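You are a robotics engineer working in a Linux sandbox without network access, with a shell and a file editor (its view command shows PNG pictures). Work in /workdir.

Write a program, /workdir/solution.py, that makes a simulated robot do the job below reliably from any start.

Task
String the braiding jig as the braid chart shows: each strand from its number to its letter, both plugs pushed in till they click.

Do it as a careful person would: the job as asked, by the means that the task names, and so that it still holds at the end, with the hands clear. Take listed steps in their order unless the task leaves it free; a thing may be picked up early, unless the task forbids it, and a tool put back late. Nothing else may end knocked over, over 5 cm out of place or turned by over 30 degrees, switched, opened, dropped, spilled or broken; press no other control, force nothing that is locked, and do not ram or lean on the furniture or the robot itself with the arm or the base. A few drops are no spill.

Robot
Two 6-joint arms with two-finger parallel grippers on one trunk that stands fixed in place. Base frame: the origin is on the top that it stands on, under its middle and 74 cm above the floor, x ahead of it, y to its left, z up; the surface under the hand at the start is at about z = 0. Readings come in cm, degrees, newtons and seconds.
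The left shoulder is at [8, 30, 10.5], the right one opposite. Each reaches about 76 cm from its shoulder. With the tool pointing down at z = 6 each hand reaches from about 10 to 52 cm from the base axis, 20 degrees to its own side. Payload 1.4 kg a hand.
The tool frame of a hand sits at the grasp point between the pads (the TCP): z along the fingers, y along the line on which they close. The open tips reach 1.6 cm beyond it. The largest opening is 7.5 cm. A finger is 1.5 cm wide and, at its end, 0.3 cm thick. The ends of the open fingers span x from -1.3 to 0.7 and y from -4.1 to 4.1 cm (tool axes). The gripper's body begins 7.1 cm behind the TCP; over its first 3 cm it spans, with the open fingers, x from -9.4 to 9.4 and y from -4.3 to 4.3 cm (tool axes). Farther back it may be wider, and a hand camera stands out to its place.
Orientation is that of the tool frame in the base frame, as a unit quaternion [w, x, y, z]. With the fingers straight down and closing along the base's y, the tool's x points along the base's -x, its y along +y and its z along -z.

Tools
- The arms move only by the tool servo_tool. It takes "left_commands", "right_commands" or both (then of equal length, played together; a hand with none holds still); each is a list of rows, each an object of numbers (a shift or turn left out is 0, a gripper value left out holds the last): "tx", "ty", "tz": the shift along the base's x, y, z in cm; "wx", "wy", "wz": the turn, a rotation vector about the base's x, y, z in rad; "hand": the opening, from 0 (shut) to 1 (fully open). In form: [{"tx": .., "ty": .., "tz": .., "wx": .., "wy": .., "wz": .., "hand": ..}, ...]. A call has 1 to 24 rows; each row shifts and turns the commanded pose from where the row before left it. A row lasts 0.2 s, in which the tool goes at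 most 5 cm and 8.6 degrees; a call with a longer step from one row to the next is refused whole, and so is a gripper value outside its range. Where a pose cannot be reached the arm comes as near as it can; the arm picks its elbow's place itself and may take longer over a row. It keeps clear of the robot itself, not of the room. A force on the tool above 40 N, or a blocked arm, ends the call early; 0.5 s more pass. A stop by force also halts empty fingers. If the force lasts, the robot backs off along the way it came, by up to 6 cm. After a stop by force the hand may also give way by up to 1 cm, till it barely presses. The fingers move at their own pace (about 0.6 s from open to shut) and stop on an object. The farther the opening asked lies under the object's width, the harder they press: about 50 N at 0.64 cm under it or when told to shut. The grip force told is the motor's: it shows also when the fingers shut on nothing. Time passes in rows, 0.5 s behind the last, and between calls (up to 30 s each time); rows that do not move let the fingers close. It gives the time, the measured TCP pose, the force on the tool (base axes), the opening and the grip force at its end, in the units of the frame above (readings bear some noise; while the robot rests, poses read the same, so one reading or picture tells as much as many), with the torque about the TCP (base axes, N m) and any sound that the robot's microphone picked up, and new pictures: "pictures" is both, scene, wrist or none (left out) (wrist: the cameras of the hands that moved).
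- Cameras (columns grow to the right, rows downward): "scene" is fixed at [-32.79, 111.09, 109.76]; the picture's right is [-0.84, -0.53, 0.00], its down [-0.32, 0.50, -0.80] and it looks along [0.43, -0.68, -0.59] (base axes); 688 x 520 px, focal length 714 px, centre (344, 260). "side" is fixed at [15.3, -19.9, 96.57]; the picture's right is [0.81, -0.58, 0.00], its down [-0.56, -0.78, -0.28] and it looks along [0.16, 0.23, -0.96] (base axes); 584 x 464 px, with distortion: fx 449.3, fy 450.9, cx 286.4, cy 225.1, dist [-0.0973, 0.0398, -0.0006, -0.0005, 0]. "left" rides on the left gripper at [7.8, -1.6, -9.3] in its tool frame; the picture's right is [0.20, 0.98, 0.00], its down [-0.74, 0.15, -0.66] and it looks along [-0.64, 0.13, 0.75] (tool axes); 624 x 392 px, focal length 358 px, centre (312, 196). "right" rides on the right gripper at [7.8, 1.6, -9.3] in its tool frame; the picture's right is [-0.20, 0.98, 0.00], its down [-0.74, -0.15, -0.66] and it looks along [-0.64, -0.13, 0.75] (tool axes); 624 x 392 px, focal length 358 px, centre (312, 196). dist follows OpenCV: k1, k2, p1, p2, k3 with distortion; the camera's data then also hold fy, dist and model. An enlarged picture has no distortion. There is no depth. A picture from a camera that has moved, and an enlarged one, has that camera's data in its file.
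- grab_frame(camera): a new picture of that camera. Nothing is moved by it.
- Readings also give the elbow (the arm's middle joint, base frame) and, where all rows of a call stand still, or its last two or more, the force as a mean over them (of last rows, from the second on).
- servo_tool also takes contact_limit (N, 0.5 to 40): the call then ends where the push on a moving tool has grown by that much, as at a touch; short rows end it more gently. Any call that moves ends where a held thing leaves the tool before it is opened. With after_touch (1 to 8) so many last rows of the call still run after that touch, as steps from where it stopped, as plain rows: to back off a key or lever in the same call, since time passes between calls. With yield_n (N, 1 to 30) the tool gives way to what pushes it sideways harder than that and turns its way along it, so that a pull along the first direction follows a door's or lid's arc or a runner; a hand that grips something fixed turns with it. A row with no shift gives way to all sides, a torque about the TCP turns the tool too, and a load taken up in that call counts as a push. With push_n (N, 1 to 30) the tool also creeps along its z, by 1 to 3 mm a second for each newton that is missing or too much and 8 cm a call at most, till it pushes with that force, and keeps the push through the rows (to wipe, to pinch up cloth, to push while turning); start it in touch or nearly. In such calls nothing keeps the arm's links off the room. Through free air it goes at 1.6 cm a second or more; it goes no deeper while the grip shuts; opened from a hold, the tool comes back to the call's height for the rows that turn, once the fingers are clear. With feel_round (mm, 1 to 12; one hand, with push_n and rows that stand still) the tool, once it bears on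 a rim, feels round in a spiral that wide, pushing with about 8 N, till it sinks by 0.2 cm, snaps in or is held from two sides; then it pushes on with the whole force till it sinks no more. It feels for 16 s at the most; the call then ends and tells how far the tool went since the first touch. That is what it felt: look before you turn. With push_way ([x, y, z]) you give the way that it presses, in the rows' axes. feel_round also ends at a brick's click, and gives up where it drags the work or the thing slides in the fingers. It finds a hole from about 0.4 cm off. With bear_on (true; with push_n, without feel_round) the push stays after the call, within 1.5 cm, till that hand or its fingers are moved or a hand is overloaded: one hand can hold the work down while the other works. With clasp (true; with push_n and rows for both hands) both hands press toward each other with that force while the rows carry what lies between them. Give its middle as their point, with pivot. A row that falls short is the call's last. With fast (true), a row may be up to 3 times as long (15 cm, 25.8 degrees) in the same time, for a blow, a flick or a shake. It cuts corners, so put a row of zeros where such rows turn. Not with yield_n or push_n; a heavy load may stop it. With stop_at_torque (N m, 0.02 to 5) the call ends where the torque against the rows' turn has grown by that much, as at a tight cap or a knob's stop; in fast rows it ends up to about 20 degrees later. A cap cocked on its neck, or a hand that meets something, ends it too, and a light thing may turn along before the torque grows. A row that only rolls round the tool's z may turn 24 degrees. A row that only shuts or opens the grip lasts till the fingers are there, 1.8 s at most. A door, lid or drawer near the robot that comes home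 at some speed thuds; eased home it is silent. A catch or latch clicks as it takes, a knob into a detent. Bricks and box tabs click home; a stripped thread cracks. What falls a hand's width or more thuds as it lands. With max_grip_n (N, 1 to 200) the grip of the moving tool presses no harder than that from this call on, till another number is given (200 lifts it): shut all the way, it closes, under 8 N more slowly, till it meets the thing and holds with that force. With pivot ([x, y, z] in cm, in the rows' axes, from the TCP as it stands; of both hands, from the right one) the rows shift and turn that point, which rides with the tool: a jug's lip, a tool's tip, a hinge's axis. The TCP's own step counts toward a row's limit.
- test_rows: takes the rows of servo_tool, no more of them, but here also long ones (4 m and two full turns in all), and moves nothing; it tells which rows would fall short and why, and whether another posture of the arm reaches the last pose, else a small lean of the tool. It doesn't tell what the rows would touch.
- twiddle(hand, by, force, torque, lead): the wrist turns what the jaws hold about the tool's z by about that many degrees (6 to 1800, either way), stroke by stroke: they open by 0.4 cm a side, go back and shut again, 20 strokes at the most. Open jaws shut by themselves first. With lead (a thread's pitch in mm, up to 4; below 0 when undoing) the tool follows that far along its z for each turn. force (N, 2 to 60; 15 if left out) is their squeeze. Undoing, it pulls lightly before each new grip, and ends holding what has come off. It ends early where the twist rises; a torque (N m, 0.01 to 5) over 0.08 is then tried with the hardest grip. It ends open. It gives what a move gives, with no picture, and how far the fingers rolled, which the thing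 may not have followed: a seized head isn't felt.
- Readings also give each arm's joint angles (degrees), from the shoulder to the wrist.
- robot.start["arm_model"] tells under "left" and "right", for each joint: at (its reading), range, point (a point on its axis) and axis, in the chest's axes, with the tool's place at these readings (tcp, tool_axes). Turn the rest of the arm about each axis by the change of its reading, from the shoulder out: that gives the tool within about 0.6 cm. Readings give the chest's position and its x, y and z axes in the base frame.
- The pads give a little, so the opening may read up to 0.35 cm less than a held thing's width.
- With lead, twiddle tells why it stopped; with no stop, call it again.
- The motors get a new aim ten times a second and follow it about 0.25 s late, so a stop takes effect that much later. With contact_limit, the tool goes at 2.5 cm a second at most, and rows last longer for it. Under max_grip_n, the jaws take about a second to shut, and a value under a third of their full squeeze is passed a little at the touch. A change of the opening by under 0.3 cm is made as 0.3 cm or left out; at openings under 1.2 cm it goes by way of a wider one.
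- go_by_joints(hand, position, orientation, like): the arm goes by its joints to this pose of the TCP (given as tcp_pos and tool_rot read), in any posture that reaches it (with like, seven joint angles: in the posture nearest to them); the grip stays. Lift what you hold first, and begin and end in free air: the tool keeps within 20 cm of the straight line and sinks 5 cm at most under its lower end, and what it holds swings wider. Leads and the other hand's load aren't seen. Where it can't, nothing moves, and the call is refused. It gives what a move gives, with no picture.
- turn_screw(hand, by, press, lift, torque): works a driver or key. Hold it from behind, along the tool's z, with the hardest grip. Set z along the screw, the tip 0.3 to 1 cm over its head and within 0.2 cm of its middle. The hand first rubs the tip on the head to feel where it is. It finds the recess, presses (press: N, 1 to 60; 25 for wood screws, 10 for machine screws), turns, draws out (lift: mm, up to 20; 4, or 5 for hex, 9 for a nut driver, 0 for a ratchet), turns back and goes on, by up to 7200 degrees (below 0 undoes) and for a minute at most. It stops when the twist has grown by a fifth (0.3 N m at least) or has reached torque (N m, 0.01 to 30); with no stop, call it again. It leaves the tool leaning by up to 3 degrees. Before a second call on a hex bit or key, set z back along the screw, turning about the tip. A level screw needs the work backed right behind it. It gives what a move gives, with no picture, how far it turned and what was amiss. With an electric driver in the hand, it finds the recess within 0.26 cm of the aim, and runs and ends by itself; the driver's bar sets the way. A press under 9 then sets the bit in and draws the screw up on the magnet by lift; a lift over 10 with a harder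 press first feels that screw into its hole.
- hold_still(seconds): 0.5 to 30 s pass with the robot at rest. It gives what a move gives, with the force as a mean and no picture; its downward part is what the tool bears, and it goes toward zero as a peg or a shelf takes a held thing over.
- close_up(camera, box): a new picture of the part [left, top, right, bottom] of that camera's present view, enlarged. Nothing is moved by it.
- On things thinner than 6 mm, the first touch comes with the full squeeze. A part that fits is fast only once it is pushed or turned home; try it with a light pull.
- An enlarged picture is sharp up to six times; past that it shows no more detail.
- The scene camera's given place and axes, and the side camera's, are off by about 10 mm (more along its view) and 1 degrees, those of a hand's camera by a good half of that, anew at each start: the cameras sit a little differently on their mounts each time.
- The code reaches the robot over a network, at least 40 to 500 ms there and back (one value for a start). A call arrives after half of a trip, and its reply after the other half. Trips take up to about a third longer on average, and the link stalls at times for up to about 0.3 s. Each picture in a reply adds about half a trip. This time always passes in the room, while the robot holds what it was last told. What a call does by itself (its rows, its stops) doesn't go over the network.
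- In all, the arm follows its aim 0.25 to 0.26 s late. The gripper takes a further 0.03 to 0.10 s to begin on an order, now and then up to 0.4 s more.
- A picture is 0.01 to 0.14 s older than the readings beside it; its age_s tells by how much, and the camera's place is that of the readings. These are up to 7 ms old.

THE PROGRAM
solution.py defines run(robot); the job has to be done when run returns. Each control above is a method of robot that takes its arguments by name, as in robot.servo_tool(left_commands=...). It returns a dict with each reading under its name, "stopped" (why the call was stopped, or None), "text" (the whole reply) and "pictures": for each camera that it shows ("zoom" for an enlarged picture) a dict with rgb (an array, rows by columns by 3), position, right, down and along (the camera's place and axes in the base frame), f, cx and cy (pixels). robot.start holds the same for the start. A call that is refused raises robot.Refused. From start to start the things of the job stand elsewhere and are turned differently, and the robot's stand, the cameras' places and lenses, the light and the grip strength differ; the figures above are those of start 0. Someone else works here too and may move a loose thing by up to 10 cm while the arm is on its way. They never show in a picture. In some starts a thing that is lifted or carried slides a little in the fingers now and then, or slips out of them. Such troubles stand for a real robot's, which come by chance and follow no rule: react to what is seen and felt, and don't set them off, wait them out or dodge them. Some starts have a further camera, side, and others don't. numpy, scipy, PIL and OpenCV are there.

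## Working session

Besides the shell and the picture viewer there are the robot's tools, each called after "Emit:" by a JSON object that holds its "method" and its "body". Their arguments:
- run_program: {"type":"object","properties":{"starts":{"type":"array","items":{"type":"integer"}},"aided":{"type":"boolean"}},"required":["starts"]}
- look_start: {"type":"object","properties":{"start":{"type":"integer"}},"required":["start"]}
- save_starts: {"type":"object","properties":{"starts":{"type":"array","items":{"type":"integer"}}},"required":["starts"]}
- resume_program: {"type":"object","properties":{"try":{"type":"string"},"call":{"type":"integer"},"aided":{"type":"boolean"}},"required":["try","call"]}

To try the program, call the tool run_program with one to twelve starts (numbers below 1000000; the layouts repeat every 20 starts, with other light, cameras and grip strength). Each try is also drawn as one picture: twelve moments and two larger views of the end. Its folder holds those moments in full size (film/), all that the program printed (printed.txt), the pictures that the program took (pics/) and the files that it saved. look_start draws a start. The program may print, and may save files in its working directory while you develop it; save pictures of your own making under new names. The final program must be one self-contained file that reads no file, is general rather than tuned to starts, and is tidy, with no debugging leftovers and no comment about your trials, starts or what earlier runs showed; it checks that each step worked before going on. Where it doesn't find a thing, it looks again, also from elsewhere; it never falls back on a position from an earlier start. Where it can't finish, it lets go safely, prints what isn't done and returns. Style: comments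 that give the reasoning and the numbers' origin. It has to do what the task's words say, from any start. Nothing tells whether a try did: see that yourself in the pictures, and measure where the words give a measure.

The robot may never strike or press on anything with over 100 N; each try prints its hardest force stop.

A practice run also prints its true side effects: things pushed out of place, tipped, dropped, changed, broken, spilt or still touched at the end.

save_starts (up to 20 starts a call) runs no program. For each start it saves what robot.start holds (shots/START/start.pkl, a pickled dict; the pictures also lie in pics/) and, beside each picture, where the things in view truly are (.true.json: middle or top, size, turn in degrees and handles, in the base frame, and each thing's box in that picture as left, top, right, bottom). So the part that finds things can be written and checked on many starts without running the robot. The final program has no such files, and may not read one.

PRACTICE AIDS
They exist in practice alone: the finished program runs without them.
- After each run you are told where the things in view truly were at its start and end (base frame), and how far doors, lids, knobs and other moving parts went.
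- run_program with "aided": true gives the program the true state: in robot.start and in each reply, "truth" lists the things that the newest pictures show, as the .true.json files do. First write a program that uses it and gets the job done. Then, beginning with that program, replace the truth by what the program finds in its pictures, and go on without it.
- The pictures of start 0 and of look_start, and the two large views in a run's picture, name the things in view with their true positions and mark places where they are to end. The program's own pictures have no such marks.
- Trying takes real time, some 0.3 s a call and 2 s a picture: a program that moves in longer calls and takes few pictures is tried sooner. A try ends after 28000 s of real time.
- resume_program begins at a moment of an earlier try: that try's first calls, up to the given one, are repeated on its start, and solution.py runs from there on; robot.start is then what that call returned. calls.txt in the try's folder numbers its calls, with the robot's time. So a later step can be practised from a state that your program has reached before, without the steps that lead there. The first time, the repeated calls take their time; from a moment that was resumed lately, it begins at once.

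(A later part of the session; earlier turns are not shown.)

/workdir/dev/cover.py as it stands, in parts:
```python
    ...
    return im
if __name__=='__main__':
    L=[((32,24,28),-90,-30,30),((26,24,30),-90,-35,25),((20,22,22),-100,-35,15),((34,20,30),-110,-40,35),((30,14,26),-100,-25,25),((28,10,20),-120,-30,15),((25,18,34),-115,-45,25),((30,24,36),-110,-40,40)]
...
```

View /workdir/tmp/m.png

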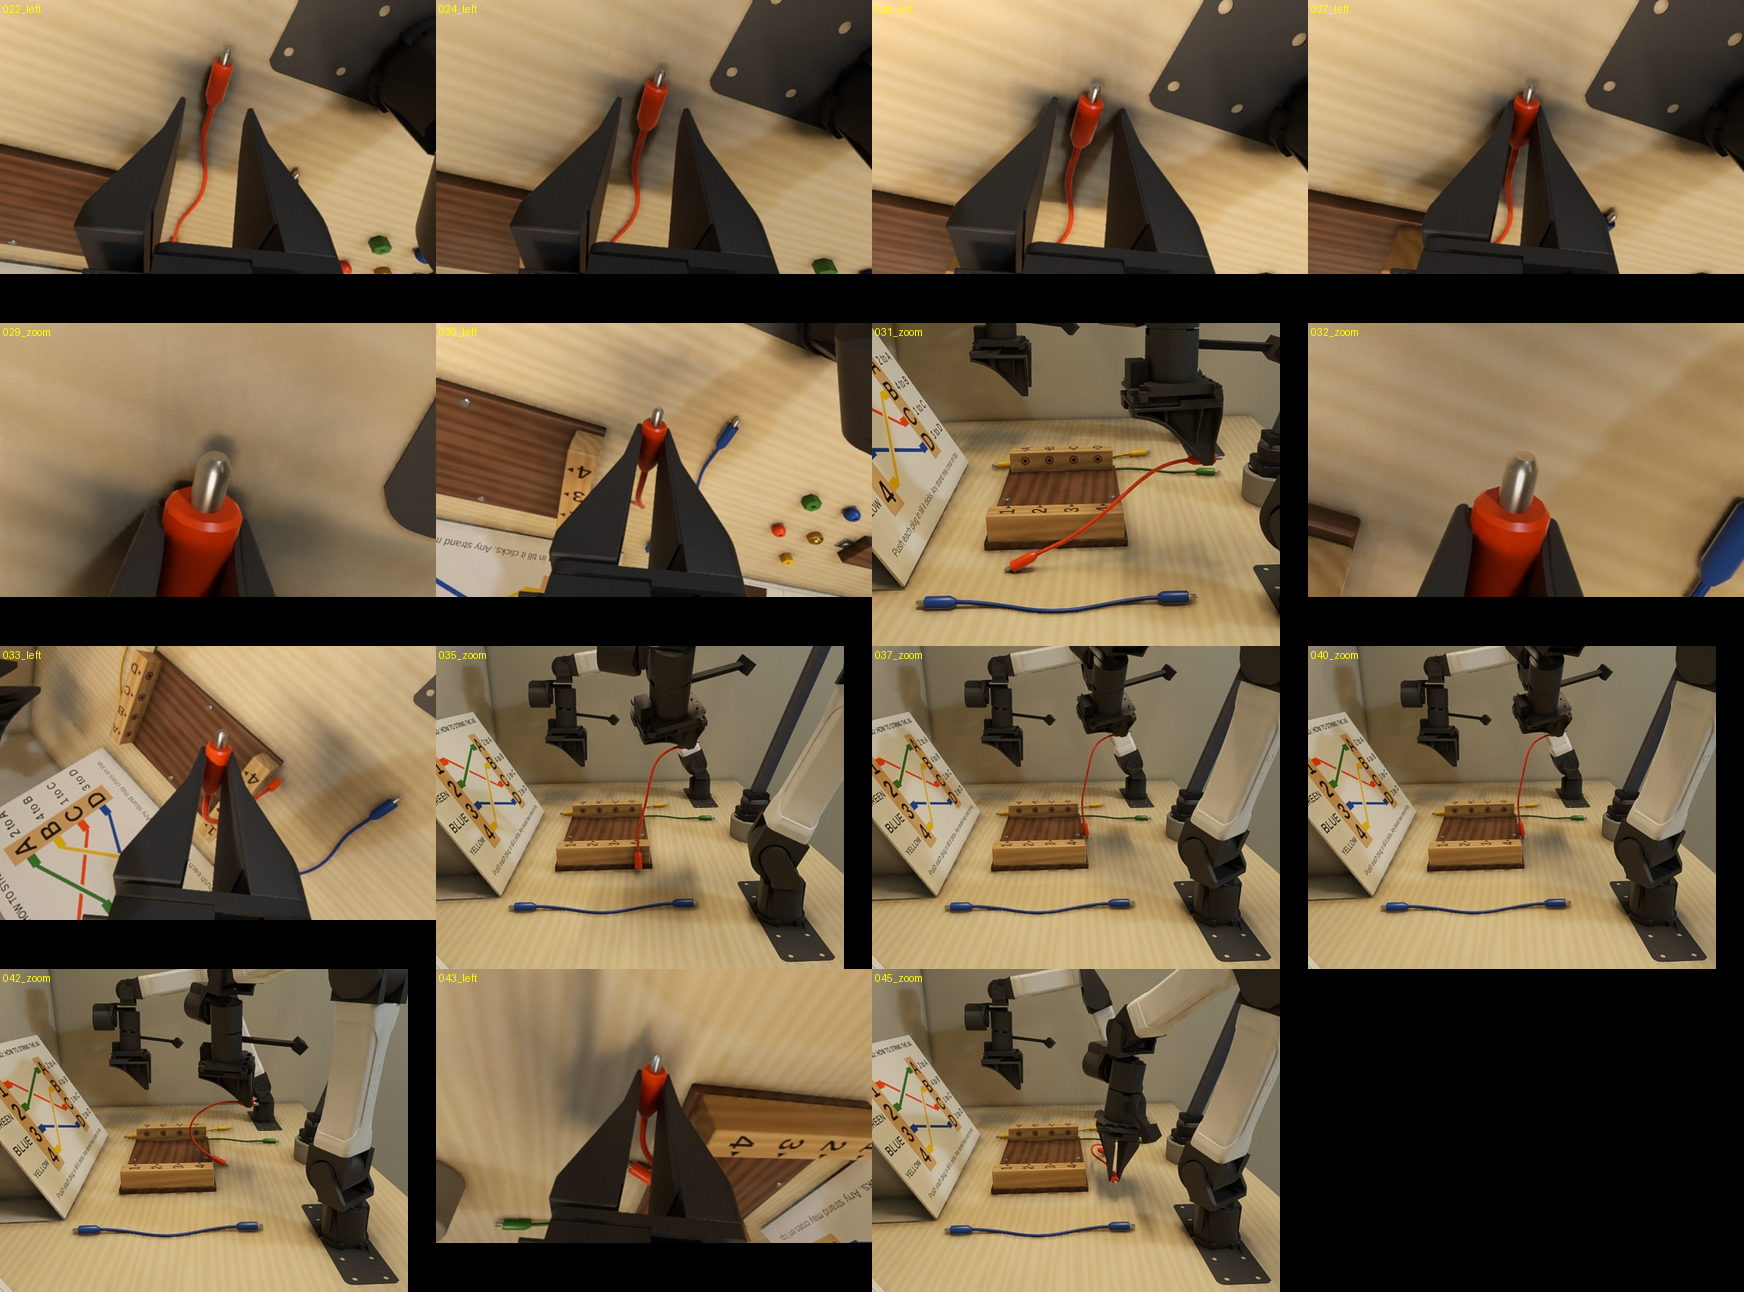

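```bash
cd /workdir/dev; cat > p1_geom.py <<'E'
import cv2
import numpy as np
from scipy import ndimage
from scipy.optimize import least_squares
from scipy.spatial.transform import Rotation

UP = np.array([0.0, 0.0, 1.0])


# ---------------------------------------------------------------- geometry

def rot(v):
    """Rotation matrix of a rotation vector (rad)."""
    return cv2.Rodrigues(np.asarray(v, float))[0]


def rotvec(R):
    return Rotation.from_matrix(R).as_rotvec()


def unit(v):
    return v / np.linalg.norm(v)


def heading(deg):
    """Level unit vector at that angle from the base's x."""
    return np.array([np.cos(np.radians(deg)), np.sin(np.radians(deg)), 0.0])


def azimuth(v):
    return np.degrees(np.arctan2(v[1], v[0]))


def tool(view, pitch=0.0, roll=0.0):
    """Tool orientation, fingers about down, its camera looking towards azimuth `view`.

    pitch > 0 swings the fingertips the way the camera looks, roll > 0 to the left of that.
    A plug is held along the tool's x, so roll only turns it about its own axis.
    """
    view, pitch, roll = np.radians([view, pitch, roll])
    return rot([0, 0, view]) @ rot([roll, 0, 0]) @ rot([0, -pitch, 0]) @ np.diag([-1.0, 1.0, -1.0])


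class View:
    """A picture with its pinhole camera; R holds the right, down and along axes as columns."""

    def __init__(self, pic):
        self.rgb = pic["rgb"]
        self.pos = np.array(pic["position"], float)
        self.R = Rotation.from_matrix(np.column_stack([pic["right"], pic["down"], pic["along"]])).as_matrix()
        self.f = pic["f"]
        self.centre = np.array([pic["cx"], pic["cy"]]) - 0.5   # array indices name a pixel's middle

    def project(self, points):
        p = (np.asarray(points) - self.pos) @ self.R
        return self.centre + self.f * p[..., :2] / np.maximum(p[..., 2:], 1e-3)

    def rays(self, pixels):
        d = (np.asarray(pixels, float) - self.centre) / self.f
        return np.concatenate([d, np.ones_like(d[..., :1])], -1) @ self.R.T

    def on_plane(self, pixels, z):
        d = self.rays(pixels)
        return self.pos + d * ((z - self.pos[2]) / np.minimum(d[..., 2:], -1e-3))

    def sees(self, points, border=0):
        p = self.project(points)
        return np.all((p >= border) & (p <= np.array(self.rgb.shape[1::-1]) - 1 - border), -1)

    def sample(self, image, points):
        """The image's values where a grid of points shows (0 outside the picture)."""
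        p = self.project(points).astype(np.float32)
        return cv2.remap(image, p[..., 0], p[..., 1], cv2.INTER_LINEAR)

E
cat > p2_arm.py <<'E'

# ---------------------------------------------------------------- the arms

class Arm:
    """One arm: its kinematics and its latest readings."""

    def __init__(self, start, name):
        self.name = name
        self.side = 1 if name == "left" else -1
        model = start["arm_model"][name]
        chest, axes = np.array(start["chest position"]), np.array(start["chest axes"]).T
        self.real = [i for i, (lo, hi) in enumerate(model["range"]) if hi > lo]   # one entry is a dummy
        self.home = np.radians(model["at"])[self.real]
        self.limits = np.radians(model["range"])[self.real]
        self.points = np.array(model["point"])[self.real] @ axes.T + chest
        self.axes = np.array([unit(axes @ model["axis"][i]) for i in self.real])
        self.tcp = axes @ model["tcp"] + chest
        self.tool_axes = Rotation.from_matrix(axes @ np.array(model["tool_axes"]).T).as_matrix()
        self.read(start)

    def read(self, reply):
        if self.name + "_tcp_pos" in reply:
            w, x, y, z = reply[self.name + "_tool_rot"]
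            self.p = np.array(reply[self.name + "_tcp_pos"], float)
            self.R = Rotation.from_quat([x, y, z, w]).as_matrix()
            self.q = np.radians(reply[self.name + "_joint angles"])[self.real]
            self.width = reply[self.name + "_gripper_width"]
            self.force = np.array(reply[self.name + "_ft_force"])

    def mirrored(self, x, y, z, view, pitch, roll):
        """A pose written for the left arm, as it is for this one."""
        return np.array([x, self.side * y, z], float), tool(self.side * view, pitch, self.side * roll)

    def forward(self, q):
        """TCP, tool orientation, and each joint's point and axis at the angles q."""
        R, t, points, axes = np.eye(3), np.zeros(3), [], []
        for point, axis, turn in zip(self.points, self.axes, q - self.home):
            points.append(R @ point + t)
            axes.append(R @ axis)
            step = rot(axis * turn)
            t = t + R @ (point - step @ point)
            R = R @ step
        return R @ self.tcp + t, R @ self.tool_axes, np.array(points), np.array(axes)

    def solve(self, p, R):
        """Joint angles for a pose and their least distance from a limit (degrees; below 0: out of reach)."""
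        # Seed: the start posture, swung towards the target and rolled to its view.
        q = self.home.copy()
        bearing = azimuth(p - self.points[0])
        q[0] = np.radians(bearing) * np.sign(self.axes[0][2])
        q[5] = np.radians((azimuth(np.cross(R[:, 1], UP)) - bearing + 180) % 360 - 180) * np.sign(self.axes[5][2])
        for _ in range(30):
            p0, R0, points, axes = self.forward(q)
            error = np.r_[p - p0, 20 * cv2.Rodrigues(R @ R0.T)[0].ravel()]   # 20 cm: about the hand's length
            if np.abs(error).max() < 0.02:
                return q, np.degrees(np.minimum(q - self.limits[:, 0], self.limits[:, 1] - q).min())
            J = np.vstack([np.cross(axes, p0 - points).T, 20 * axes.T])
            step = np.linalg.solve(J.T @ J + np.eye(6), J.T @ error)
            q = q + step * min(1.0, 0.5 / np.abs(step).max())
        return q, -90.0

    def line(self, p, R):
        """Straight path from the present pose, as a function of 0..1."""
        p0, R0, turn = self.p, self.R, rotvec(R @ self.R.T)
        return lambda s: (p0 + s * (p - p0), rot(s * turn) @ R0)

    def swing(self, p, R):
        """Path that is straight in the joints, so it stays inside their limits all the way."""
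        q0, q1 = self.q, self.solve(p, R)[0]
        slip = self.p - self.forward(q0)[0]   # the model and the readings differ by a few mm

        def path(s):
            position, orientation = self.forward(q0 + s * (q1 - q0))[:2]
            return position + (1 - s) * slip, orientation
        return path


def row(shift=(0, 0, 0), turn=(0, 0, 0), **more):
    return dict(zip(("tx", "ty", "tz", "wx", "wy", "wz"), map(float, [*shift, *turn])), **more)


def rows_along(path, count):
    poses = [path(s) for s in np.linspace(0, 1, count + 1)]
    return [row(p1 - p0, rotvec(R1 @ R0.T)) for (p0, R0), (p1, R1) in zip(poses, poses[1:])]


def rows_needed(path, step):
    """Rows for a path at `step` cm a row; a row's turn stays under the servo's 8.6 degrees."""
    rows = np.array([list(r.values()) for r in rows_along(path, 12)])
    shift, turn = np.linalg.norm(rows[:, :3], axis=1).max(), np.linalg.norm(rows[:, 3:], axis=1).max()
    return max(1, int(np.ceil(12 * max(shift / step, turn / min(0.135, 0.07 * step)))))

E
cat > x_bot.py <<'E'
import pickle,time
np.set_printoptions(precision=2,suppress=True,linewidth=170)
class Bot:
    def __init__(s,robot):
        s.robot=robot; s.log=[('start','start',{},robot.start)]
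        s.L,s.R=Arm(robot.start if 'arm_model' in robot.start else MODEL(robot.start),'left'),Arm(robot.start if 'arm_model' in robot.start else MODEL(robot.start),'right')
    def call(s,name,tag='',**k):
        o=getattr(s.robot,name)(**k); s.L.read(o); s.R.read(o); s.log.append((tag,name,k,o))
        ex=[l for l in o['text'].split('\n') if not l.startswith(('left_','right_','chest','clock','left joints','right joints')) and name!='close_up' and l!='taken']
        if ex: print('   >>',tag,ex)
        return o
    def move(s,paths,tag='',step=3.0,hand=None,**kw):
        n=max(rows_needed(p,step) for p in paths.values())
        rows={a:rows_along(p,n) for a,p in paths.items()}
        if hand is not None:
            for a in rows: rows[a][0]['hand']=hand
        pics=kw.pop('pictures',None)
        for i in range(0,n,24):
            o=s.call('servo_tool',tag,**{a.name+'_commands':r[i:i+24] for a,r in rows.items()},**kw,**({'pictures':pics} if pics and i+24>=n else {}))
            if o['stopped']: break
        return o
    def save(s): pickle.dump(s.log,open('log.pkl','wb'))
E
cat > e3.py <<'E'
def run(robot):
    b=Bot(robot)
    def both(tag,pose,**k):
        return b.move({a:a.swing(*a.mirrored(*pose)) for a in (b.L,b.R)},tag,pictures='wrist',**k)
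    def one(a,tag,pose,**k):
        return b.move({a:a.swing(*a.mirrored(*pose))},tag,pictures='wrist',**k)
    both('far',(32,22,16,5,12,-10))
    both('all',(18,13,26,60,-5,-28))
    both('jig',(22,15,18,-35,8,5))
    for a in (b.L,b.R):
        one(a,'chart',(26,10,18,-10,32,0))
        one(a,'rail',(34,10,14,-90,-10,20))
        one(a,'rail2',(38,7,11,-90,0,20))
        one(a,'rail3',(30,2,11,-80,0,10))
        one(a,'rail4',(28,-2,12,-50,5,5))
        one(a,'park',(24,22,16,-45,15,0))
    b.save()
E
cat p1_geom.py p2_arm.py x_bot.py e3.py > ../solution.py; cat p1_geom.py p2_arm.py > lib0.py; python3 -c "
from lib0 import *
import pickle,time
s=pickle.load(open('../shots/0/start.pkl','rb'))
for n in ('left','right'):
  a=Arm(s,n);t=time.time()
  for pose in [(32,22,16,5,12,-10),(18,13,26,60,-5,-28),(22,15,18,-35,8,5),(26,10,18,-10,32,0),(34,10,14,-90,-10,20),(38,7,11,-90,0,20),(30,2,11,-80,0,10),(28,-2,12,-50,5,5),(24,22,16,-45,15,0)]:
    q,m=a.solve(*a.mirrored(*pose));print(pose,np.degrees(q).round(),round(m),rows_needed(a.swing(*a.mirrored(*pose)),3)) if n=='left' else print(round(m),end=' ')
  print(time.time()-t)
"
```

```text
(32, 22, 16, 5, 12, -10) [ 11.  -4. 100.  69.  84.  17.] 19 5
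(18, 13, 26, 60, -5, -28) [ 44. -34. 103.  82.  92. 103.] 6 14
(22, 15, 18, -35, 8, 5) [46. -7. 98. 82. 96. 10.] 6 10
(26, 10, 18, -10, 32, 0) [ 52. -12. 105.  62. 111.  37.] 26 10
(34, 10, 14, -90, -10, 20) [ 50.  17.  87.  72. 112. -39.] 16 12
(38, 7, 11, -90, 0, 20) [ 46.  20.  87.  59. 104. -46.] 29 13
(30, 2, 11, -80, 0, 10) [ 56.  26.  76.  74.  99. -24.] 14 11
(28, -2, 12, -50, 5, 5) [57. 33. 63. 80. 96.  7.] 8 13
(24, 22, 16, -45, 15, 0) [ 24. -20. 112.  74.  85. -20.] 14 8
0.05095481872558594
19 6 6 26 16 29 15 8 14 0.011663436889648438
```

Emit:
{"method": "run_program", "body": {"starts": [11,12,5,8,3,13]}}

```text
start 11: the program ran to its end; ended at 32 s after 15 calls; force stops 0; side effects: none; picture: runs/004_start11/film.png
truly, at the start (base frame, cm): orange strand middle [23.5, 19.0, 0.4]; orange cord plug middle [11.0, 17.3, 0.7], turned -85.0 degrees; orange cord plug middle [36.0, 19.6, 0.7], turned -85.0 degrees; green strand middle [20.3, -13.1, 0.4]; green cord plug middle [8.0, -10.3, 0.7], turned -100.0 degrees; green cord plug middle [32.8, -14.7, 0.7], turned -100.0 degrees; blue strand middle [31.9, 27.5, 0.4]; blue cord plug middle [19.4, 27.1, 0.7], turned -91.0 degrees; blue cord plug middle [44.5, 26.7, 0.7], turned -91.0 degrees; yellow strand middle [30.8, -19.5, 0.4]; yellow cord plug middle [18.3, -21.4, 0.7], turned -79.0 degrees; yellow cord plug middle [43.0, -16.6, 0.7], turned -79.0 degrees; round bead middle [32.5, 43.5, 0.9], turned -73.0 degrees; hex bead middle [39.5, 50.5, 0.8], turned -39.0 degrees; braid chart middle [58.8, 2.2, 13.3], turned -89.0 degrees; bead leaflet middle [58.9, 61.5, 13.3], turned -90.0 degrees
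truly, at the end (base frame, cm): orange strand middle [23.5, 19.0, 0.4]; orange cord plug middle [11.0, 17.3, 0.7], turned -85.0 degrees; orange cord plug middle [36.0, 19.6, 0.7], turned -85.0 degrees; green strand middle [20.3, -13.1, 0.4]; green cord plug middle [8.0, -10.3, 0.7], turned -100.0 degrees; green cord plug middle [32.8, -14.7, 0.7], turned -100.0 degrees; blue strand middle [31.9, 27.5, 0.4]; blue cord plug middle [19.4, 27.1, 0.7], turned -91.0 degrees; blue cord plug middle [44.5, 26.7, 0.7], turned -91.0 degrees; yellow strand middle [30.8, -19.5, 0.4]; yellow cord plug middle [18.3, -21.4, 0.7], turned -79.0 degrees; yellow cord plug middle [43.0, -16.6, 0.7], turned -79.0 degrees; hex bead middle [25.5, 43.5, 0.8], turned -5.0 degrees; round bead middle [32.5, 43.5, 0.9], turned -73.0 degrees; brass stopper middle [32.5, 50.5, 0.8], turned 90.0 degrees; hex bead middle [39.5, 50.5, 0.8], turned -39.0 degrees
   >> rail3 ['left hand out of reach, approached as far as the arm can: row 3 (row 3: the arm would meet the other arm; short by 1.8 cm and 3.0 degrees)']
   >> rail4 ['left hand out of reach, approached as far as the arm can: row 1 (row 1: the arm would meet the other arm; short by 1.5 cm and 7.0 degrees)']

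start 12: the program ran to its end; ended at 29 s after 15 calls; force stops 0; side effects: none; picture: runs/004_start12/film.png
truly, at the start (base frame, cm): orange strand middle [28.2, 18.1, 0.4]; orange cord plug middle [15.7, 19.7, 0.7], turned -102.0 degrees; orange cord plug middle [40.8, 16.4, 0.7], turned -93.0 degrees; green strand middle [25.8, -27.1, 0.4]; green cord plug middle [14.2, -22.3, 0.7], turned -109.0 degrees; green cord plug middle [37.9, -30.7, 0.7], turned -109.0 degrees; blue strand middle [18.0, 15.8, 0.4]; blue cord plug middle [5.5, 14.8, 0.6], turned -87.0 degrees; blue cord plug middle [30.6, 15.2, 0.6], turned -92.0 degrees; yellow strand middle [19.6, -16.9, 0.4]; yellow cord plug middle [7.0, -16.2, 0.7], turned -91.0 degrees; yellow cord plug middle [32.2, -16.5, 0.7], turned -91.0 degrees; hex bead middle [34.5, 50.5, 0.8], turned -39.0 degrees; hex bead middle [20.5, 43.5, 0.8], turned -5.0 degrees; brass stopper middle [27.5, 50.5, 0.8], turned 90.0 degrees; round bead middle [20.5, 50.5, 0.9], turned 29.0 degrees
truly, at the end (base frame, cm): orange strand middle [28.2, 18.1, 0.4]; orange cord plug middle [15.7, 19.7, 0.7], turned -102.0 degrees; orange cord plug middle [40.8, 16.4, 0.7], turned -93.0 degrees; green strand middle [25.8, -27.1, 0.4]; green cord plug middle [14.2, -22.3, 0.7], turned -109.0 degrees; green cord plug middle [37.9, -30.7, 0.7], turned -109.0 degrees; blue strand middle [18.0, 15.8, 0.4]; blue cord plug middle [5.5, 14.8, 0.6], turned -87.0 degrees; blue cord plug middle [30.6, 15.2, 0.6], turned -92.0 degrees; yellow strand middle [19.6, -16.9, 0.4]; yellow cord plug middle [7.0, -16.2, 0.7], turned -91.0 degrees; yellow cord plug middle [32.2, -16.5, 0.7], turned -91.0 degrees; round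 bead middle [27.5, 43.5, 0.9], turned -73.0 degrees; hex bead middle [20.5, 43.5, 0.8], turned -5.0 degrees; round bead middle [20.5, 50.5, 0.9], turned 29.0 degrees; brass stopper middle [27.5, 50.5, 0.8], turned 90.0 degrees
   >> rail3 ['left hand out of reach, approached as far as the arm can: row 3 (row 3: the arm would meet the other arm; short by 2.0 cm and 3.0 degrees)']
   >> rail4 ['left hand out of reach, approached as far as the arm can: row 1 (row 1: the arm would meet the other arm; short by 1.6 cm and 7.0 degrees)']

start 5: the program ran to its end; ended at 32 s after 15 calls; force stops 0; side effects: none; picture: runs/004_start5/film.png
truly, at the start (base frame, cm): orange strand middle [28.4, 22.8, 0.4]; orange cord plug middle [16.1, 19.9, 0.7], turned -79.0 degrees; orange cord plug middle [40.8, 24.5, 0.7], turned -79.0 degrees; green strand middle [24.8, -17.6, 0.4]; green cord plug middle [14.2, -10.8, 0.6], turned -120.0 degrees; green cord plug middle [36.0, -23.4, 0.6], turned -120.0 degrees; blue strand middle [39.1, 34.2, 0.4]; blue cord plug middle [26.6, 35.7, 0.7], turned -99.0 degrees; blue cord plug middle [51.4, 31.7, 0.7], turned -99.0 degrees; yellow strand middle [36.8, -17.0, 0.4]; yellow cord plug middle [25.5, -22.6, 0.7], turned -61.0 degrees; yellow cord plug middle [47.6, -10.5, 0.6], turned -61.0 degrees; round bead middle [37.5, 48.5, 0.9], turned -73.0 degrees; hex bead middle [30.5, 48.5, 0.8], turned -5.0 degrees; hex bead middle [44.5, 55.5, 0.8], turned -39.0 degrees; braid chart middle [63.9, 5.5, 13.3], turned -90.0 degrees
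truly, at the end (base frame, cm): orange strand middle [28.4, 22.8, 0.4]; orange cord plug middle [16.1, 19.9, 0.7], turned -79.0 degrees; orange cord plug middle [40.8, 24.5, 0.7], turned -79.0 degrees; green strand middle [24.8, -17.6, 0.4]; green cord plug middle [14.2, -10.8, 0.6], turned -120.0 degrees; green cord plug middle [36.0, -23.4, 0.6], turned -120.0 degrees; blue strand middle [39.1, 34.2, 0.4]; blue cord plug middle [26.6, 35.7, 0.7], turned -99.0 degrees; blue cord plug middle [51.4, 31.7, 0.7], turned -99.0 degrees; yellow strand middle [36.8, -17.0, 0.4]; yellow cord plug middle [25.5, -22.6, 0.7], turned -61.0 degrees; yellow cord plug middle [47.6, -10.5, 0.6], turned -61.0 degrees; hex bead middle [30.5, 48.5, 0.8], turned -5.0 degrees; round bead middle [37.5, 48.5, 0.9], turned -73.0 degrees; brass stopper middle [37.5, 55.5, 0.8], turned 90.0 degrees; braid chart middle [63.9, 5.5, 13.3], turned -90.0 degrees
   >> all ['the right forearm leant on something, up to 43 N', 'hardest press of base, trunk or arm so far: 43 N', 'stops so far: 1', 'stopped in row 9 (right hand): the arm was blocked (forearm on something outside); the commanded pose is now the measured one']
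   >> jig ['hardest press of base, trunk or arm so far: 43 N', 'stops so far: 1']
   >> chart ['hardest press of base, trunk or arm so far: 43 N', 'stops so far: 1']
   >> rail ['hardest press of base, trunk or arm so far: 43 N', 'stops so far: 1']
   >> rail2 ['hardest press of base, trunk or arm so far: 43 N', 'stops so far: 1']
   >> rail3 ['left hand out of reach, approached as far as the arm can: row 3 (row 3: the arm would meet the other arm; short by 2.3 cm and 4.0 degrees)', 'hardest press of base, trunk or arm so far: 43 N', 'stops so far: 1']
   >> rail4 ['left hand out of reach, approached as far as the arm can: row 1 (row 1: the arm would meet the other arm; short by 1.8 cm and 7.0 degrees)', 'hardest press of base, trunk or arm so far: 43 N', 'stops so far: 1']
   >> park ['hardest press of base, trunk or arm so far: 43 N', 'stops so far: 1']
   >> chart ['hardest press of base, trunk or arm so far: 43 N', 'stops so far: 1']
   >> rail ['hardest press of base, trunk or arm so far: 43 N', 'stops so far: 1']
   >> rail2 ['hardest press of base, trunk or arm so far: 43 N', 'stops so far: 1']
   >> rail3 ['hardest press of base, trunk or arm so far: 43 N', 'stops so far: 1']
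   >> rail4 ['hardest press of base, trunk or arm so far: 43 N', 'stops so far: 1']
   >> park ['hardest press of base, trunk or arm so far: 43 N', 'stops so far: 1']

start 8: the program ran to its end; ended at 30 s after 15 calls; force stops 0; side effects: none; picture: runs/004_start8/film.png
truly, at the start (base frame, cm): orange strand middle [27.9, 13.3, 0.4]; orange cord plug middle [15.5, 15.2, 0.7], turned -101.0 degrees; orange cord plug middle [40.2, 10.4, 0.7], turned -101.0 degrees; green strand middle [28.0, -26.4, 0.4]; green cord plug middle [15.6, -24.6, 0.7], turned -94.0 degrees; green cord plug middle [40.6, -27.2, 0.7], turned -95.0 degrees; blue strand middle [34.0, 23.5, 0.4]; blue cord plug middle [21.5, 24.0, 0.7], turned -95.0 degrees; blue cord plug middle [46.5, 21.9, 0.7], turned -95.0 degrees; yellow strand middle [26.9, -27.1, 0.5]; yellow cord plug middle [14.5, -29.6, 0.6], turned -77.0 degrees; yellow cord plug middle [38.9, -23.4, 0.6], turned -75.0 degrees; round bead middle [37.5, 38.5, 0.9], turned -73.0 degrees; hex bead middle [30.5, 38.5, 0.8], turned -5.0 degrees; brass stopper middle [37.5, 45.5, 0.8], turned 90.0 degrees; hex bead middle [44.5, 45.5, 0.8], turned -39.0 degrees
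truly, at the end (base frame, cm): orange strand middle [27.9, 13.3, 0.4]; orange cord plug middle [15.5, 15.2, 0.7], turned -101.0 degrees; orange cord plug middle [40.2, 10.4, 0.7], turned -101.0 degrees; green strand middle [28.0, -26.4, 0.4]; green cord plug middle [15.6, -24.6, 0.7], turned -94.0 degrees; green cord plug middle [40.6, -27.2, 0.7], turned -95.0 degrees; blue strand middle [34.0, 23.5, 0.4]; blue cord plug middle [21.5, 24.0, 0.7], turned -95.0 degrees; blue cord plug middle [46.5, 21.9, 0.7], turned -95.0 degrees; yellow strand middle [26.9, -27.1, 0.5]; yellow cord plug middle [14.5, -29.6, 0.6], turned -77.0 degrees; yellow cord plug middle [38.9, -23.4, 0.6], turned -75.0 degrees; hex bead middle [30.5, 38.5, 0.8], turned -5.0 degrees; round bead middle [37.5, 38.5, 0.9], turned -73.0 degrees; round bead middle [30.5, 45.5, 0.9], turned 29.0 degrees; brass stopper middle [37.5, 45.5, 0.8], turned 90.0 degrees
   >> rail3 ['left hand out of reach, approached as far as the arm can: row 3 (row 3: the arm would meet the other arm; short by 1.9 cm and 3.0 degrees)']
   >> rail4 ['left hand out of reach, approached as far as the arm can: row 1 (row 1: the arm would meet the other arm; short by 1.7 cm and 7.0 degrees)']

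start 3: the program ran to its end; ended at 35 s after 15 calls; force stops 0; side effects: none; picture: runs/004_start3/film.png
truly, at the start (base frame, cm): orange strand middle [30.7, 28.1, 1.2]; orange cord plug middle [18.7, 31.5, 0.7], turned -110.0 degrees; orange cord plug middle [43.2, 26.2, 0.7], turned -94.0 degrees; green strand middle [30.0, -20.1, 0.4]; green cord plug middle [17.5, -18.4, 0.7], turned -95.0 degrees; green cord plug middle [42.6, -20.7, 0.7], turned -95.0 degrees; blue strand middle [39.2, 25.6, 0.4]; blue cord plug middle [27.1, 29.1, 0.6], turned -108.0 degrees; blue cord plug middle [51.0, 21.0, 0.6], turned -110.0 degrees; yellow strand middle [42.4, -18.2, 0.4]; yellow cord plug middle [30.4, -14.4, 0.7], turned -105.0 degrees; yellow cord plug middle [54.7, -20.9, 0.7], turned -105.0 degrees; round bead middle [37.5, 48.5, 0.9], turned -73.0 degrees; hex bead middle [30.5, 48.5, 0.8], turned -5.0 degrees; brass stopper middle [37.5, 55.5, 0.8], turned 90.0 degrees; hex bead middle [44.5, 55.5, 0.8], turned -39.0 degrees
truly, at the end (base frame, cm): orange strand middle [30.7, 28.1, 1.2]; orange cord plug middle [18.7, 31.5, 0.7], turned -110.0 degrees; orange cord plug middle [43.2, 26.2, 0.7], turned -94.0 degrees; green strand middle [30.0, -20.1, 0.4]; green cord plug middle [17.5, -18.4, 0.7], turned -95.0 degrees; green cord plug middle [42.6, -20.7, 0.7], turned -95.0 degrees; blue strand middle [39.2, 25.6, 0.4]; blue cord plug middle [27.1, 29.1, 0.6], turned -108.0 degrees; blue cord plug middle [51.0, 21.0, 0.6], turned -110.0 degrees; yellow strand middle [42.4, -18.2, 0.4]; yellow cord plug middle [30.4, -14.4, 0.7], turned -105.0 degrees; yellow cord plug middle [54.7, -20.9, 0.7], turned -105.0 degrees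; hex bead middle [30.5, 48.5, 0.8], turned -5.0 degrees; round bead middle [37.5, 48.5, 0.9], turned -73.0 degrees; round bead middle [30.5, 55.5, 0.9], turned 29.0 degrees; brass stopper middle [37.5, 55.5, 0.8], turned 90.0 degrees
   >> all ['the right forearm leant on something, up to 38 N', 'stops so far: 1', 'stopped in row 9 (right hand): the arm was blocked (forearm on something outside); the commanded pose is now the measured one']
   >> jig ['stops so far: 1']
   >> chart ['stops so far: 1']
   >> rail ['stops so far: 1']
   >> rail2 ['stops so far: 1']
   >> rail3 ['left hand out of reach, approached as far as the arm can: row 3 (row 3: the arm would meet the other arm; short by 2.1 cm and 3.0 degrees)', 'stops so far: 1']
   >> rail4 ['left hand out of reach, approached as far as the arm can: row 1 (row 1: the arm would meet the other arm; short by 1.6 cm and 7.0 degrees)', 'stops so far: 1']
   >> park ['stops so far: 1']
   >> chart ['stops so far: 1']
   >> rail ['stops so far: 1']
   >> rail2 ['stops so far: 1']
   >> rail3 ['stops so far: 1']
   >> rail4 ['stops so far: 1']
   >> park ['stops so far: 1']

start 13: the program ran to its end; ended at 32 s after 15 calls; force stops 0; side effects: none; picture: runs/004_start13/film.png
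truly, at the start (base frame, cm): orange strand middle [32.3, 12.0, 0.4]; orange cord plug middle [20.5, 7.8, 0.7], turned -71.0 degrees; orange cord plug middle [44.6, 14.5, 0.7], turned -78.0 degrees; green strand middle [37.7, -33.0, 0.4]; green cord plug middle [25.3, -30.8, 0.7], turned -98.0 degrees; green cord plug middle [50.2, -34.1, 0.7], turned -98.0 degrees; blue strand middle [27.0, 13.8, 0.5]; blue cord plug middle [14.8, 17.2, 0.7], turned -109.0 degrees; blue cord plug middle [39.1, 10.3, 0.7], turned -101.0 degrees; yellow strand middle [37.6, -24.7, 0.4]; yellow cord plug middle [25.1, -23.4, 0.7], turned -94.0 degrees; yellow cord plug middle [50.2, -25.0, 0.7], turned -94.0 degrees; round bead middle [37.5, 38.5, 0.9], turned -73.0 degrees; hex bead middle [30.5, 38.5, 0.8], turned -5.0 degrees; brass stopper middle [37.5, 45.5, 0.8], turned 90.0 degrees; hex bead middle [44.5, 45.5, 0.8], turned -39.0 degrees
truly, at the end (base frame, cm): orange strand middle [32.3, 12.0, 0.4]; orange cord plug middle [20.5, 7.8, 0.7], turned -71.0 degrees; orange cord plug middle [44.6, 14.5, 0.7], turned -78.0 degrees; green strand middle [37.7, -33.0, 0.4]; green cord plug middle [25.3, -30.8, 0.7], turned -98.0 degrees; green cord plug middle [50.2, -34.1, 0.7], turned -98.0 degrees; blue strand middle [27.0, 13.8, 0.5]; blue cord plug middle [14.8, 17.2, 0.7], turned -109.0 degrees; blue cord plug middle [39.1, 10.3, 0.7], turned -101.0 degrees; yellow strand middle [37.6, -24.7, 0.4]; yellow cord plug middle [25.1, -23.4, 0.7], turned -94.0 degrees; yellow cord plug middle [50.2, -25.0, 0.7], turned -94.0 degrees; hex bead middle [30.5, 38.5, 0.8], turned -5.0 degrees; round bead middle [37.5, 38.5, 0.9], turned -73.0 degrees; round bead middle [30.5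, 45.5, 0.9], turned 29.0 degrees; brass stopper middle [37.5, 45.5, 0.8], turned 90.0 degrees
   >> rail3 ['left hand out of reach, approached as far as the arm can: row 3 (row 3: the arm would meet the other arm; short by 2.1 cm and 3.0 degrees)']
   >> rail4 ['left hand out of reach, approached as far as the arm can: row 1 (row 1: the arm would meet the other arm; short by 1.6 cm and 7.0 degrees)']
```

```bash
cd /workdir/dev; cat > lg.py <<'E'
import pickle,glob,json
import numpy as np
np.set_printoptions(precision=2,suppress=True,linewidth=170)
def load(run,start=None):
    d=sorted(glob.glob(f'/workdir/runs/{run:03d}_start{start if start is not None else "*"}'))[0]
    return pickle.load(open(d+'/log.pkl','rb'))
def shot(i): return pickle.load(open(f'/workdir/shots/{i}/start.pkl','rb'))
def truth(i):
    T={}
    for f in glob.glob(f'/workdir/shots/{i}/pics/*.true.json'):
        for t in json.load(open(f))['things']: T[(t['name'],tuple(t['centre']))]=t
    return list(T.values())
E
python3 - <<'E'
from lg import *
from lib0 import *
for s in (5,3,11):
    for t,n,k,o in load(4,s):
        if t=='all': print(s,o['right_elbow'],o['right_joint angles'])
ims=[]
for i in (5,3,12,8,19,10):
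    s=shot(i);v=View(s['pictures']['side'])
    X,Y=np.meshgrid(np.arange(80,-15,-.25),np.arange(60,-65,-.25),indexing='ij')
    P=np.stack([X,Y,0*X],-1);p=(P-v.pos)@v.R;x=p[...,:2]/p[...,2:];r2=(x**2).sum(-1,keepdims=True);d=s['pictures']['side'].get('dist',[0,0])
    uv=(v.centre+v.f*x*(1+d[0]*r2+d[1]*r2**2)).astype(np.float32)
    im=cv2.remap(v.rgb,uv[...,0],uv[...,1],1)
    for y in range(-60,61,10): cv2.line(im,((60-y)*4,0),((60-y)*4,400),(0,255,255),1) if y in(-50,-40,0,40) else None
    for x in (0,10,20,50,60,70): cv2.line(im,(0,(80-x)*4),(500,(80-x)*4),(0,255,255),1)
    ims.append(im)
cv2.imwrite('../tmp/m.png',np.vstack([np.hstack(ims[:3]),np.hstack(ims[3:])])[...,::-1])
for i in range(20):
    b=[t['centre'] for t in truth(i) if t['name']=='brass stopper']; print(i,b,end='; ')
E
```

```text
5 [-2.81, -38.4, 32.8] [43.8, -32.3, 0.0, 102.5, 81.2, 92.0, 101.9]
3 [-2.61, -38.0, 32.99] [43.1, -31.4, 0.0, 102.3, 80.9, 91.9, 98.4]
11 [-2.81, -39.09, 32.51] [46.0, -33.6, 0.0, 102.7, 82.0, 92.5, 104.1]
0 [[37.5, 50.5, 0.8]]; 1 [[37.5, 45.5, 0.8]]; 2 [[37.5, 55.5, 0.8]]; 3 [[37.5, 55.5, 0.8]]; 4 [[32.5, 50.5, 0.8]]; 5 []; 6 [[37.5, 55.5, 0.8]]; 7 [[37.5, 45.5, 0.8]]; 8 [[37.5, 45.5, 0.8]]; 9 [[37.5, 45.5, 0.8]]; 10 [[37.5, 45.5, 0.8]]; 11 []; 12 [[27.5, 50.5, 0.8]]; 13 [[37.5, 45.5, 0.8]]; 14 [[37.5, 45.5, 0.8]]; 15 [[32.5, 55.5, 0.8]]; 16 [[37.5, 45.5, 0.8]]; 17 [[32.5, 50.5, 0.8]]; 18 [[32.5, 50.5, 0.8]]; 19 [[32.5, 45.5, 0.8]]; 
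```

View /workdir/tmp/m.png

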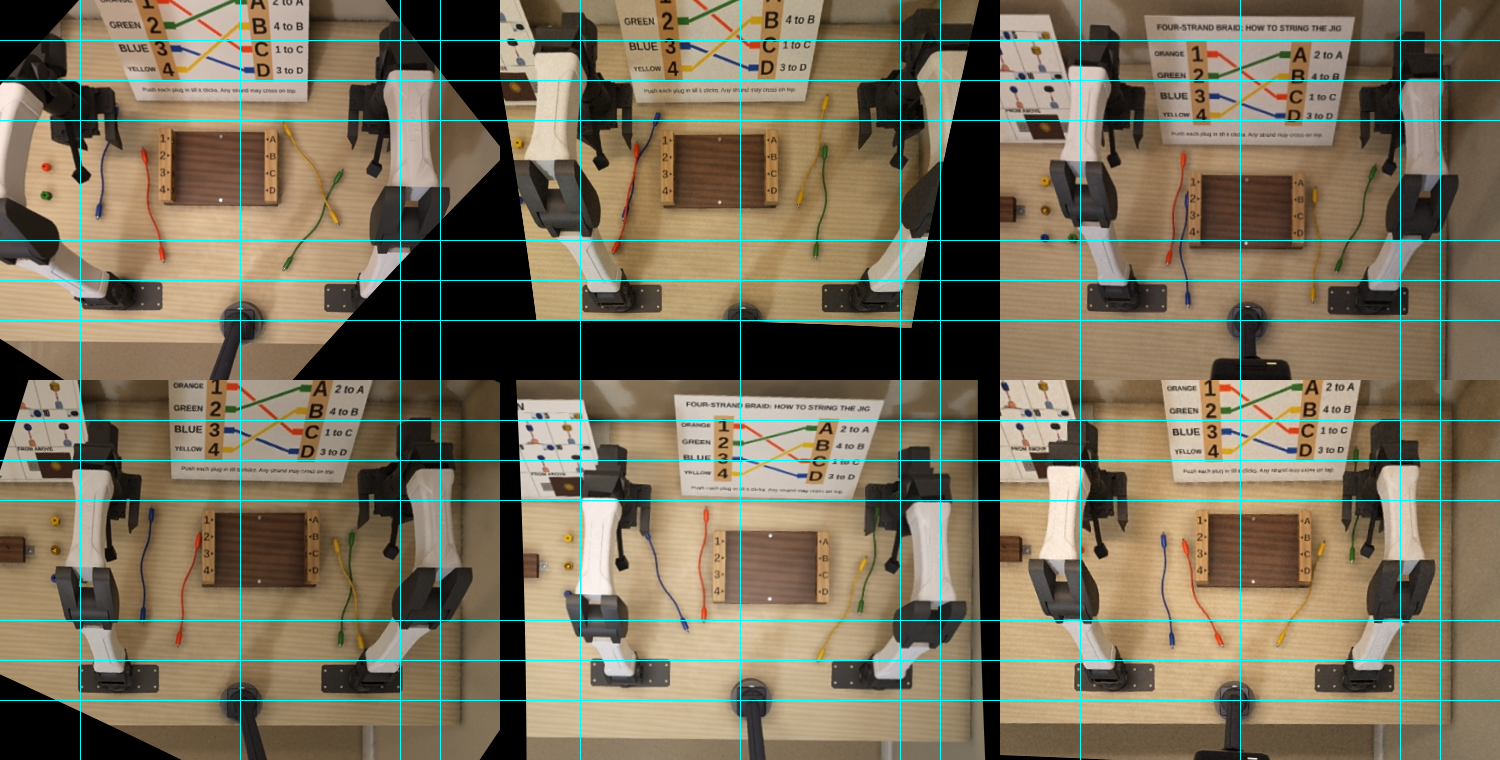

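```bash
cd /workdir/dev; python3 - <<'E'
from lg import *
import cv2
ims=[]
for t,n,k,o in load(4,13)[1:]:
    for c,p in o['pictures'].items():
        if c=='left' and t!='park' or c=='right' and t in('far','all','jig','rail'):
            im=p['rgb'].copy();cv2.putText(im,t+' '+c,(5,20),0,0.7,(255,255,0),2);ims.append(cv2.resize(im,None,fx=.7,fy=.7,interpolation=cv2.INTER_AREA))
cv2.imwrite('../tmp/m.png',np.vstack([np.hstack(ims[i:i+4]) for i in (0,4,8)])[...,::-1])
E
```

```text
(no output)
```

View /workdir/tmp/m.png

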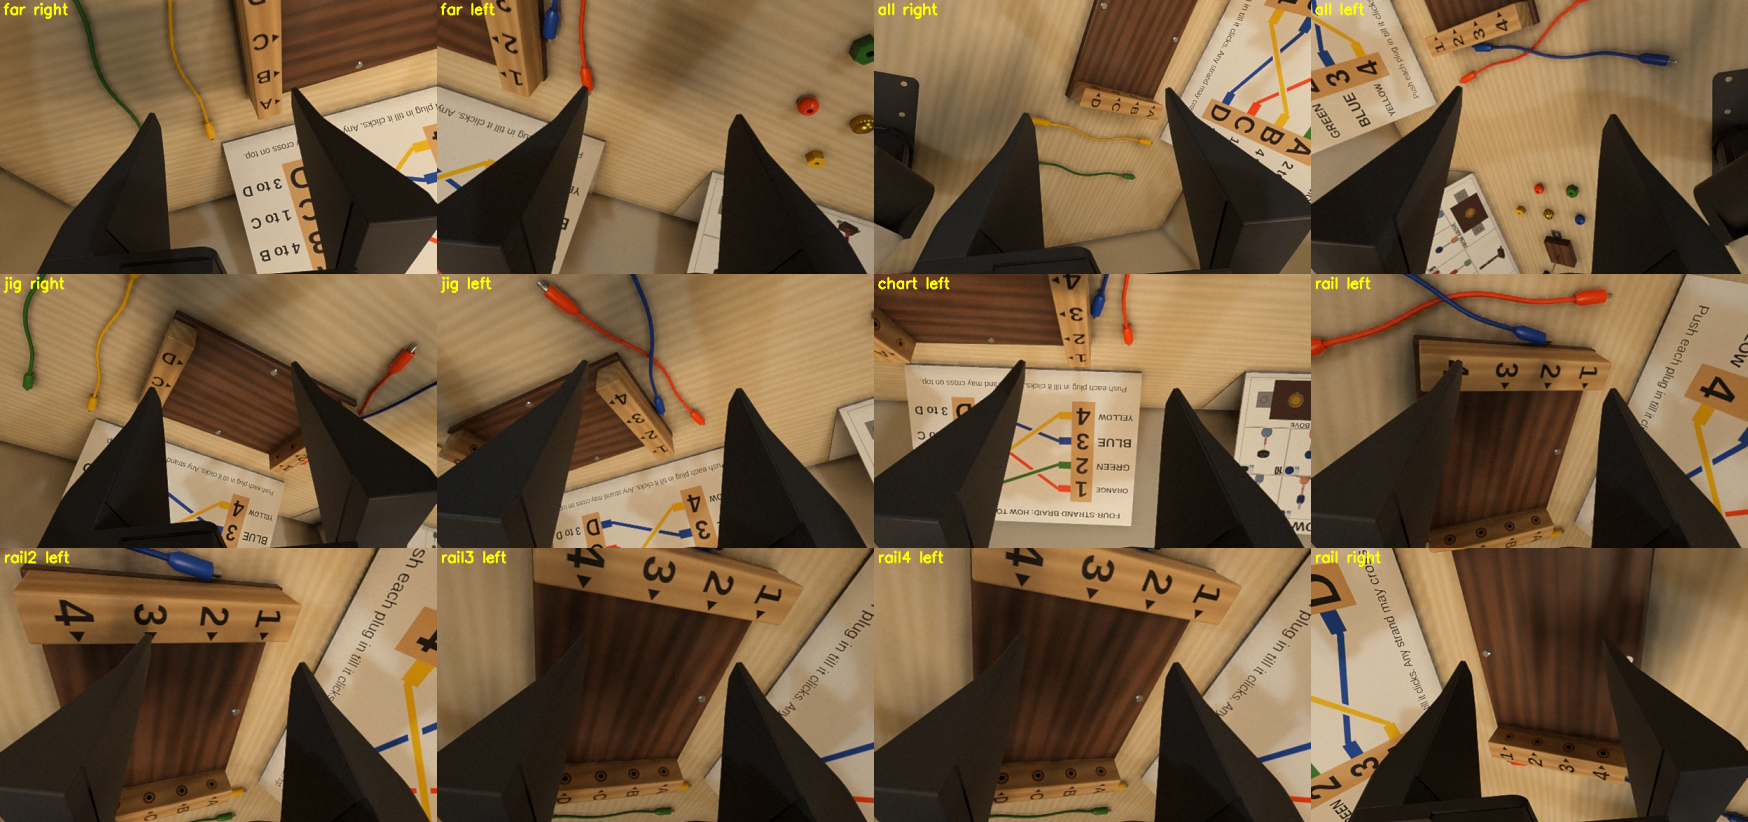

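```bash
cd /workdir/dev; python3 - <<'E'
from lg import *
from lib0 import *
ims=[]
for st,cy,cx in((13,-5,38),(11,0,33)):
  for t,n,k,o in load(4,st)[1:]:
    for c,p in o['pictures'].items():
        if t in('rail','rail2','rail3'):
            v=View(p)
            X,Y=np.meshgrid(np.arange(cx+13,cx-13,-.1),np.arange(cy+17,cy-17,-.1),indexing='ij')
            im=v.sample(v.rgb,np.stack([X,Y,0*X+5],-1))
            for y in range(-15,16,5): cv2.line(im,((17-y)*10,0),((17-y)*10,8),(0,255,255),1)
            cv2.line(im,(0,130),(340,130),(0,255,255),1)
            cv2.putText(im,f'{st} {t} {c}',(5,25),0,0.5,(255,255,0),1);ims.append(im)
cv2.imwrite('../tmp/m.png',np.vstack([np.hstack(ims[i:i+6]) for i in (0,6)])[...,::-1])
E
```

```text
(no output)
```

View /workdir/tmp/m.png

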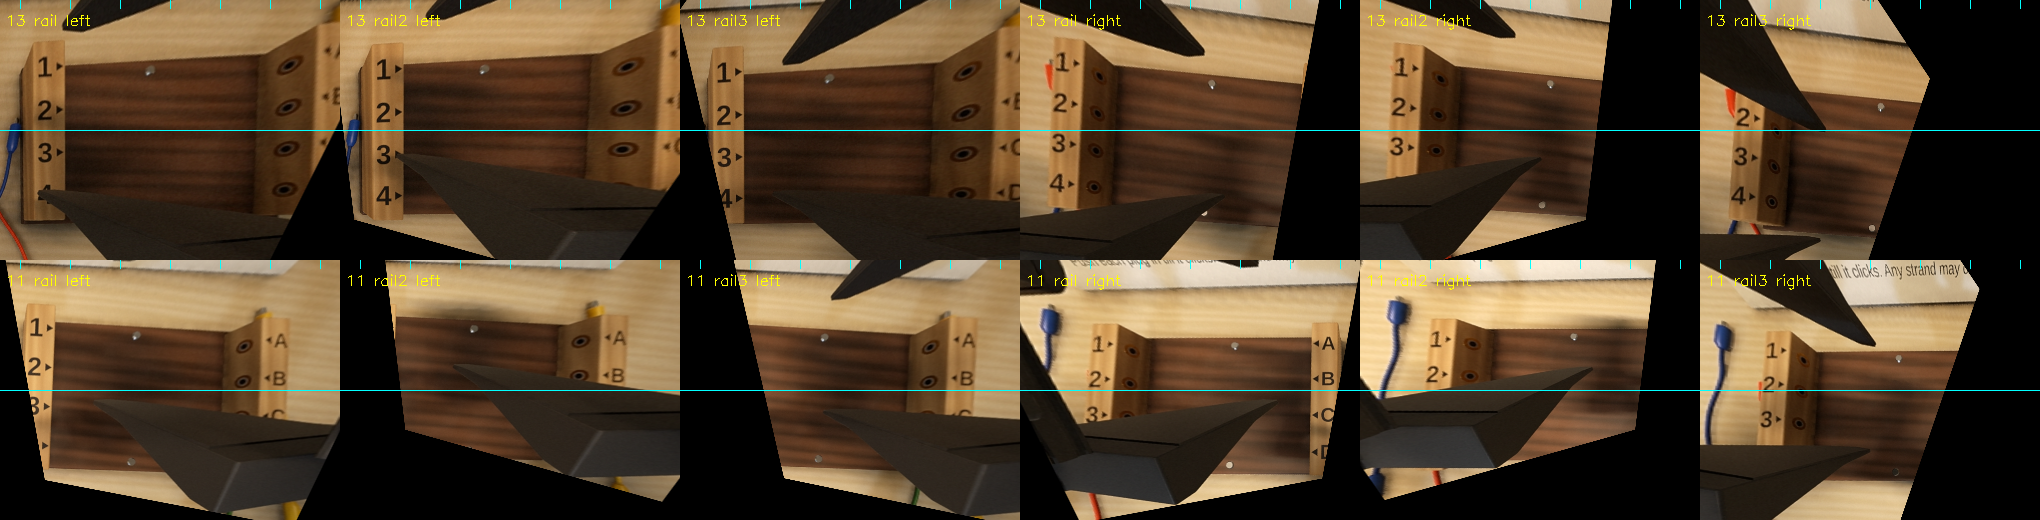

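```bash
cd /workdir/dev; cat > t_marks.py <<'E'
from lg import *
from lib0 import *
def blobs(v,cx,cy,hx=14,hy=20,z=5.0,res=20):
    X,Y=np.meshgrid(np.arange(cx-hx,cx+hx,1/res),np.arange(cy-hy,cy+hy,1/res),indexing='ij')
    P=np.stack([X,Y,0*X+z],-1)
    im=v.sample(v.rgb,P); g=cv2.GaussianBlur(im[...,:2].astype(np.float32).sum(-1),(0,0),0.7)+2
    bg=cv2.morphologyEx(g,cv2.MORPH_CLOSE,cv2.getStructuringElement(cv2.MORPH_ELLIPSE,(19,19)))
    d=1-g/bg
    n,lab,st,cen=cv2.connectedComponentsWithStats((d>0.4).astype(np.uint8))
    out=[]
    inside=v.sees(P,2)
    for i in range(1,n):
        x,y,w,h,a=st[i]
        if a<15 or max(w,h)>3*res or min(x,y)<4: continue
        s=np.s_[y-4:y+h+4,x-4:x+w+4]; m=ndimage.binary_dilation(lab[s]==i,iterations=2)
        if not inside[s].all(): continue
        dd=d[s]*m; top=np.percentile(d[s][lab[s]==i],80)
        wt=np.clip((dd-0.25*top)/(0.5*top),0,1)
        c=(wt[...,None]*P[s]).sum((0,1))/wt.sum()
        out.append((c,wt.sum()/res**2,w/res,h/res,top))
    return im,d,out,P
if __name__=='__main__':
    ims=[]
    for st,cy,cx in((13,-5,38),(3,5,38)):
      for t,n,k,o in load(4,st)[1:]:
        for c,p in o['pictures'].items():
            if t in('rail','jig'):
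                v=View(p); im,d,B,P=blobs(v,cx,cy); im=im.copy()
                for c_,a,w,h,top in B:
                    u=(int((c_[1]-P[0,0,1])*20),int((c_[0]-P[0,0,0])*20)); cv2.circle(im,u,4,(0,255,0),-1); cv2.putText(im,f'{a:.2f} {top:.1f}',(u[0]-20,u[1]-15-(20 if a>.4 else 0)),0,0.6,(0,255,255),2)
                ims.append(cv2.resize(im,None,fx=.6,fy=.6,interpolation=cv2.INTER_AREA))
    cv2.imwrite('../tmp/m.png',np.vstack([np.hstack(ims[i:i+4]) for i in (0,4)])[...,::-1])
E
python3 t_marks.py
```

```text
(no output)
```

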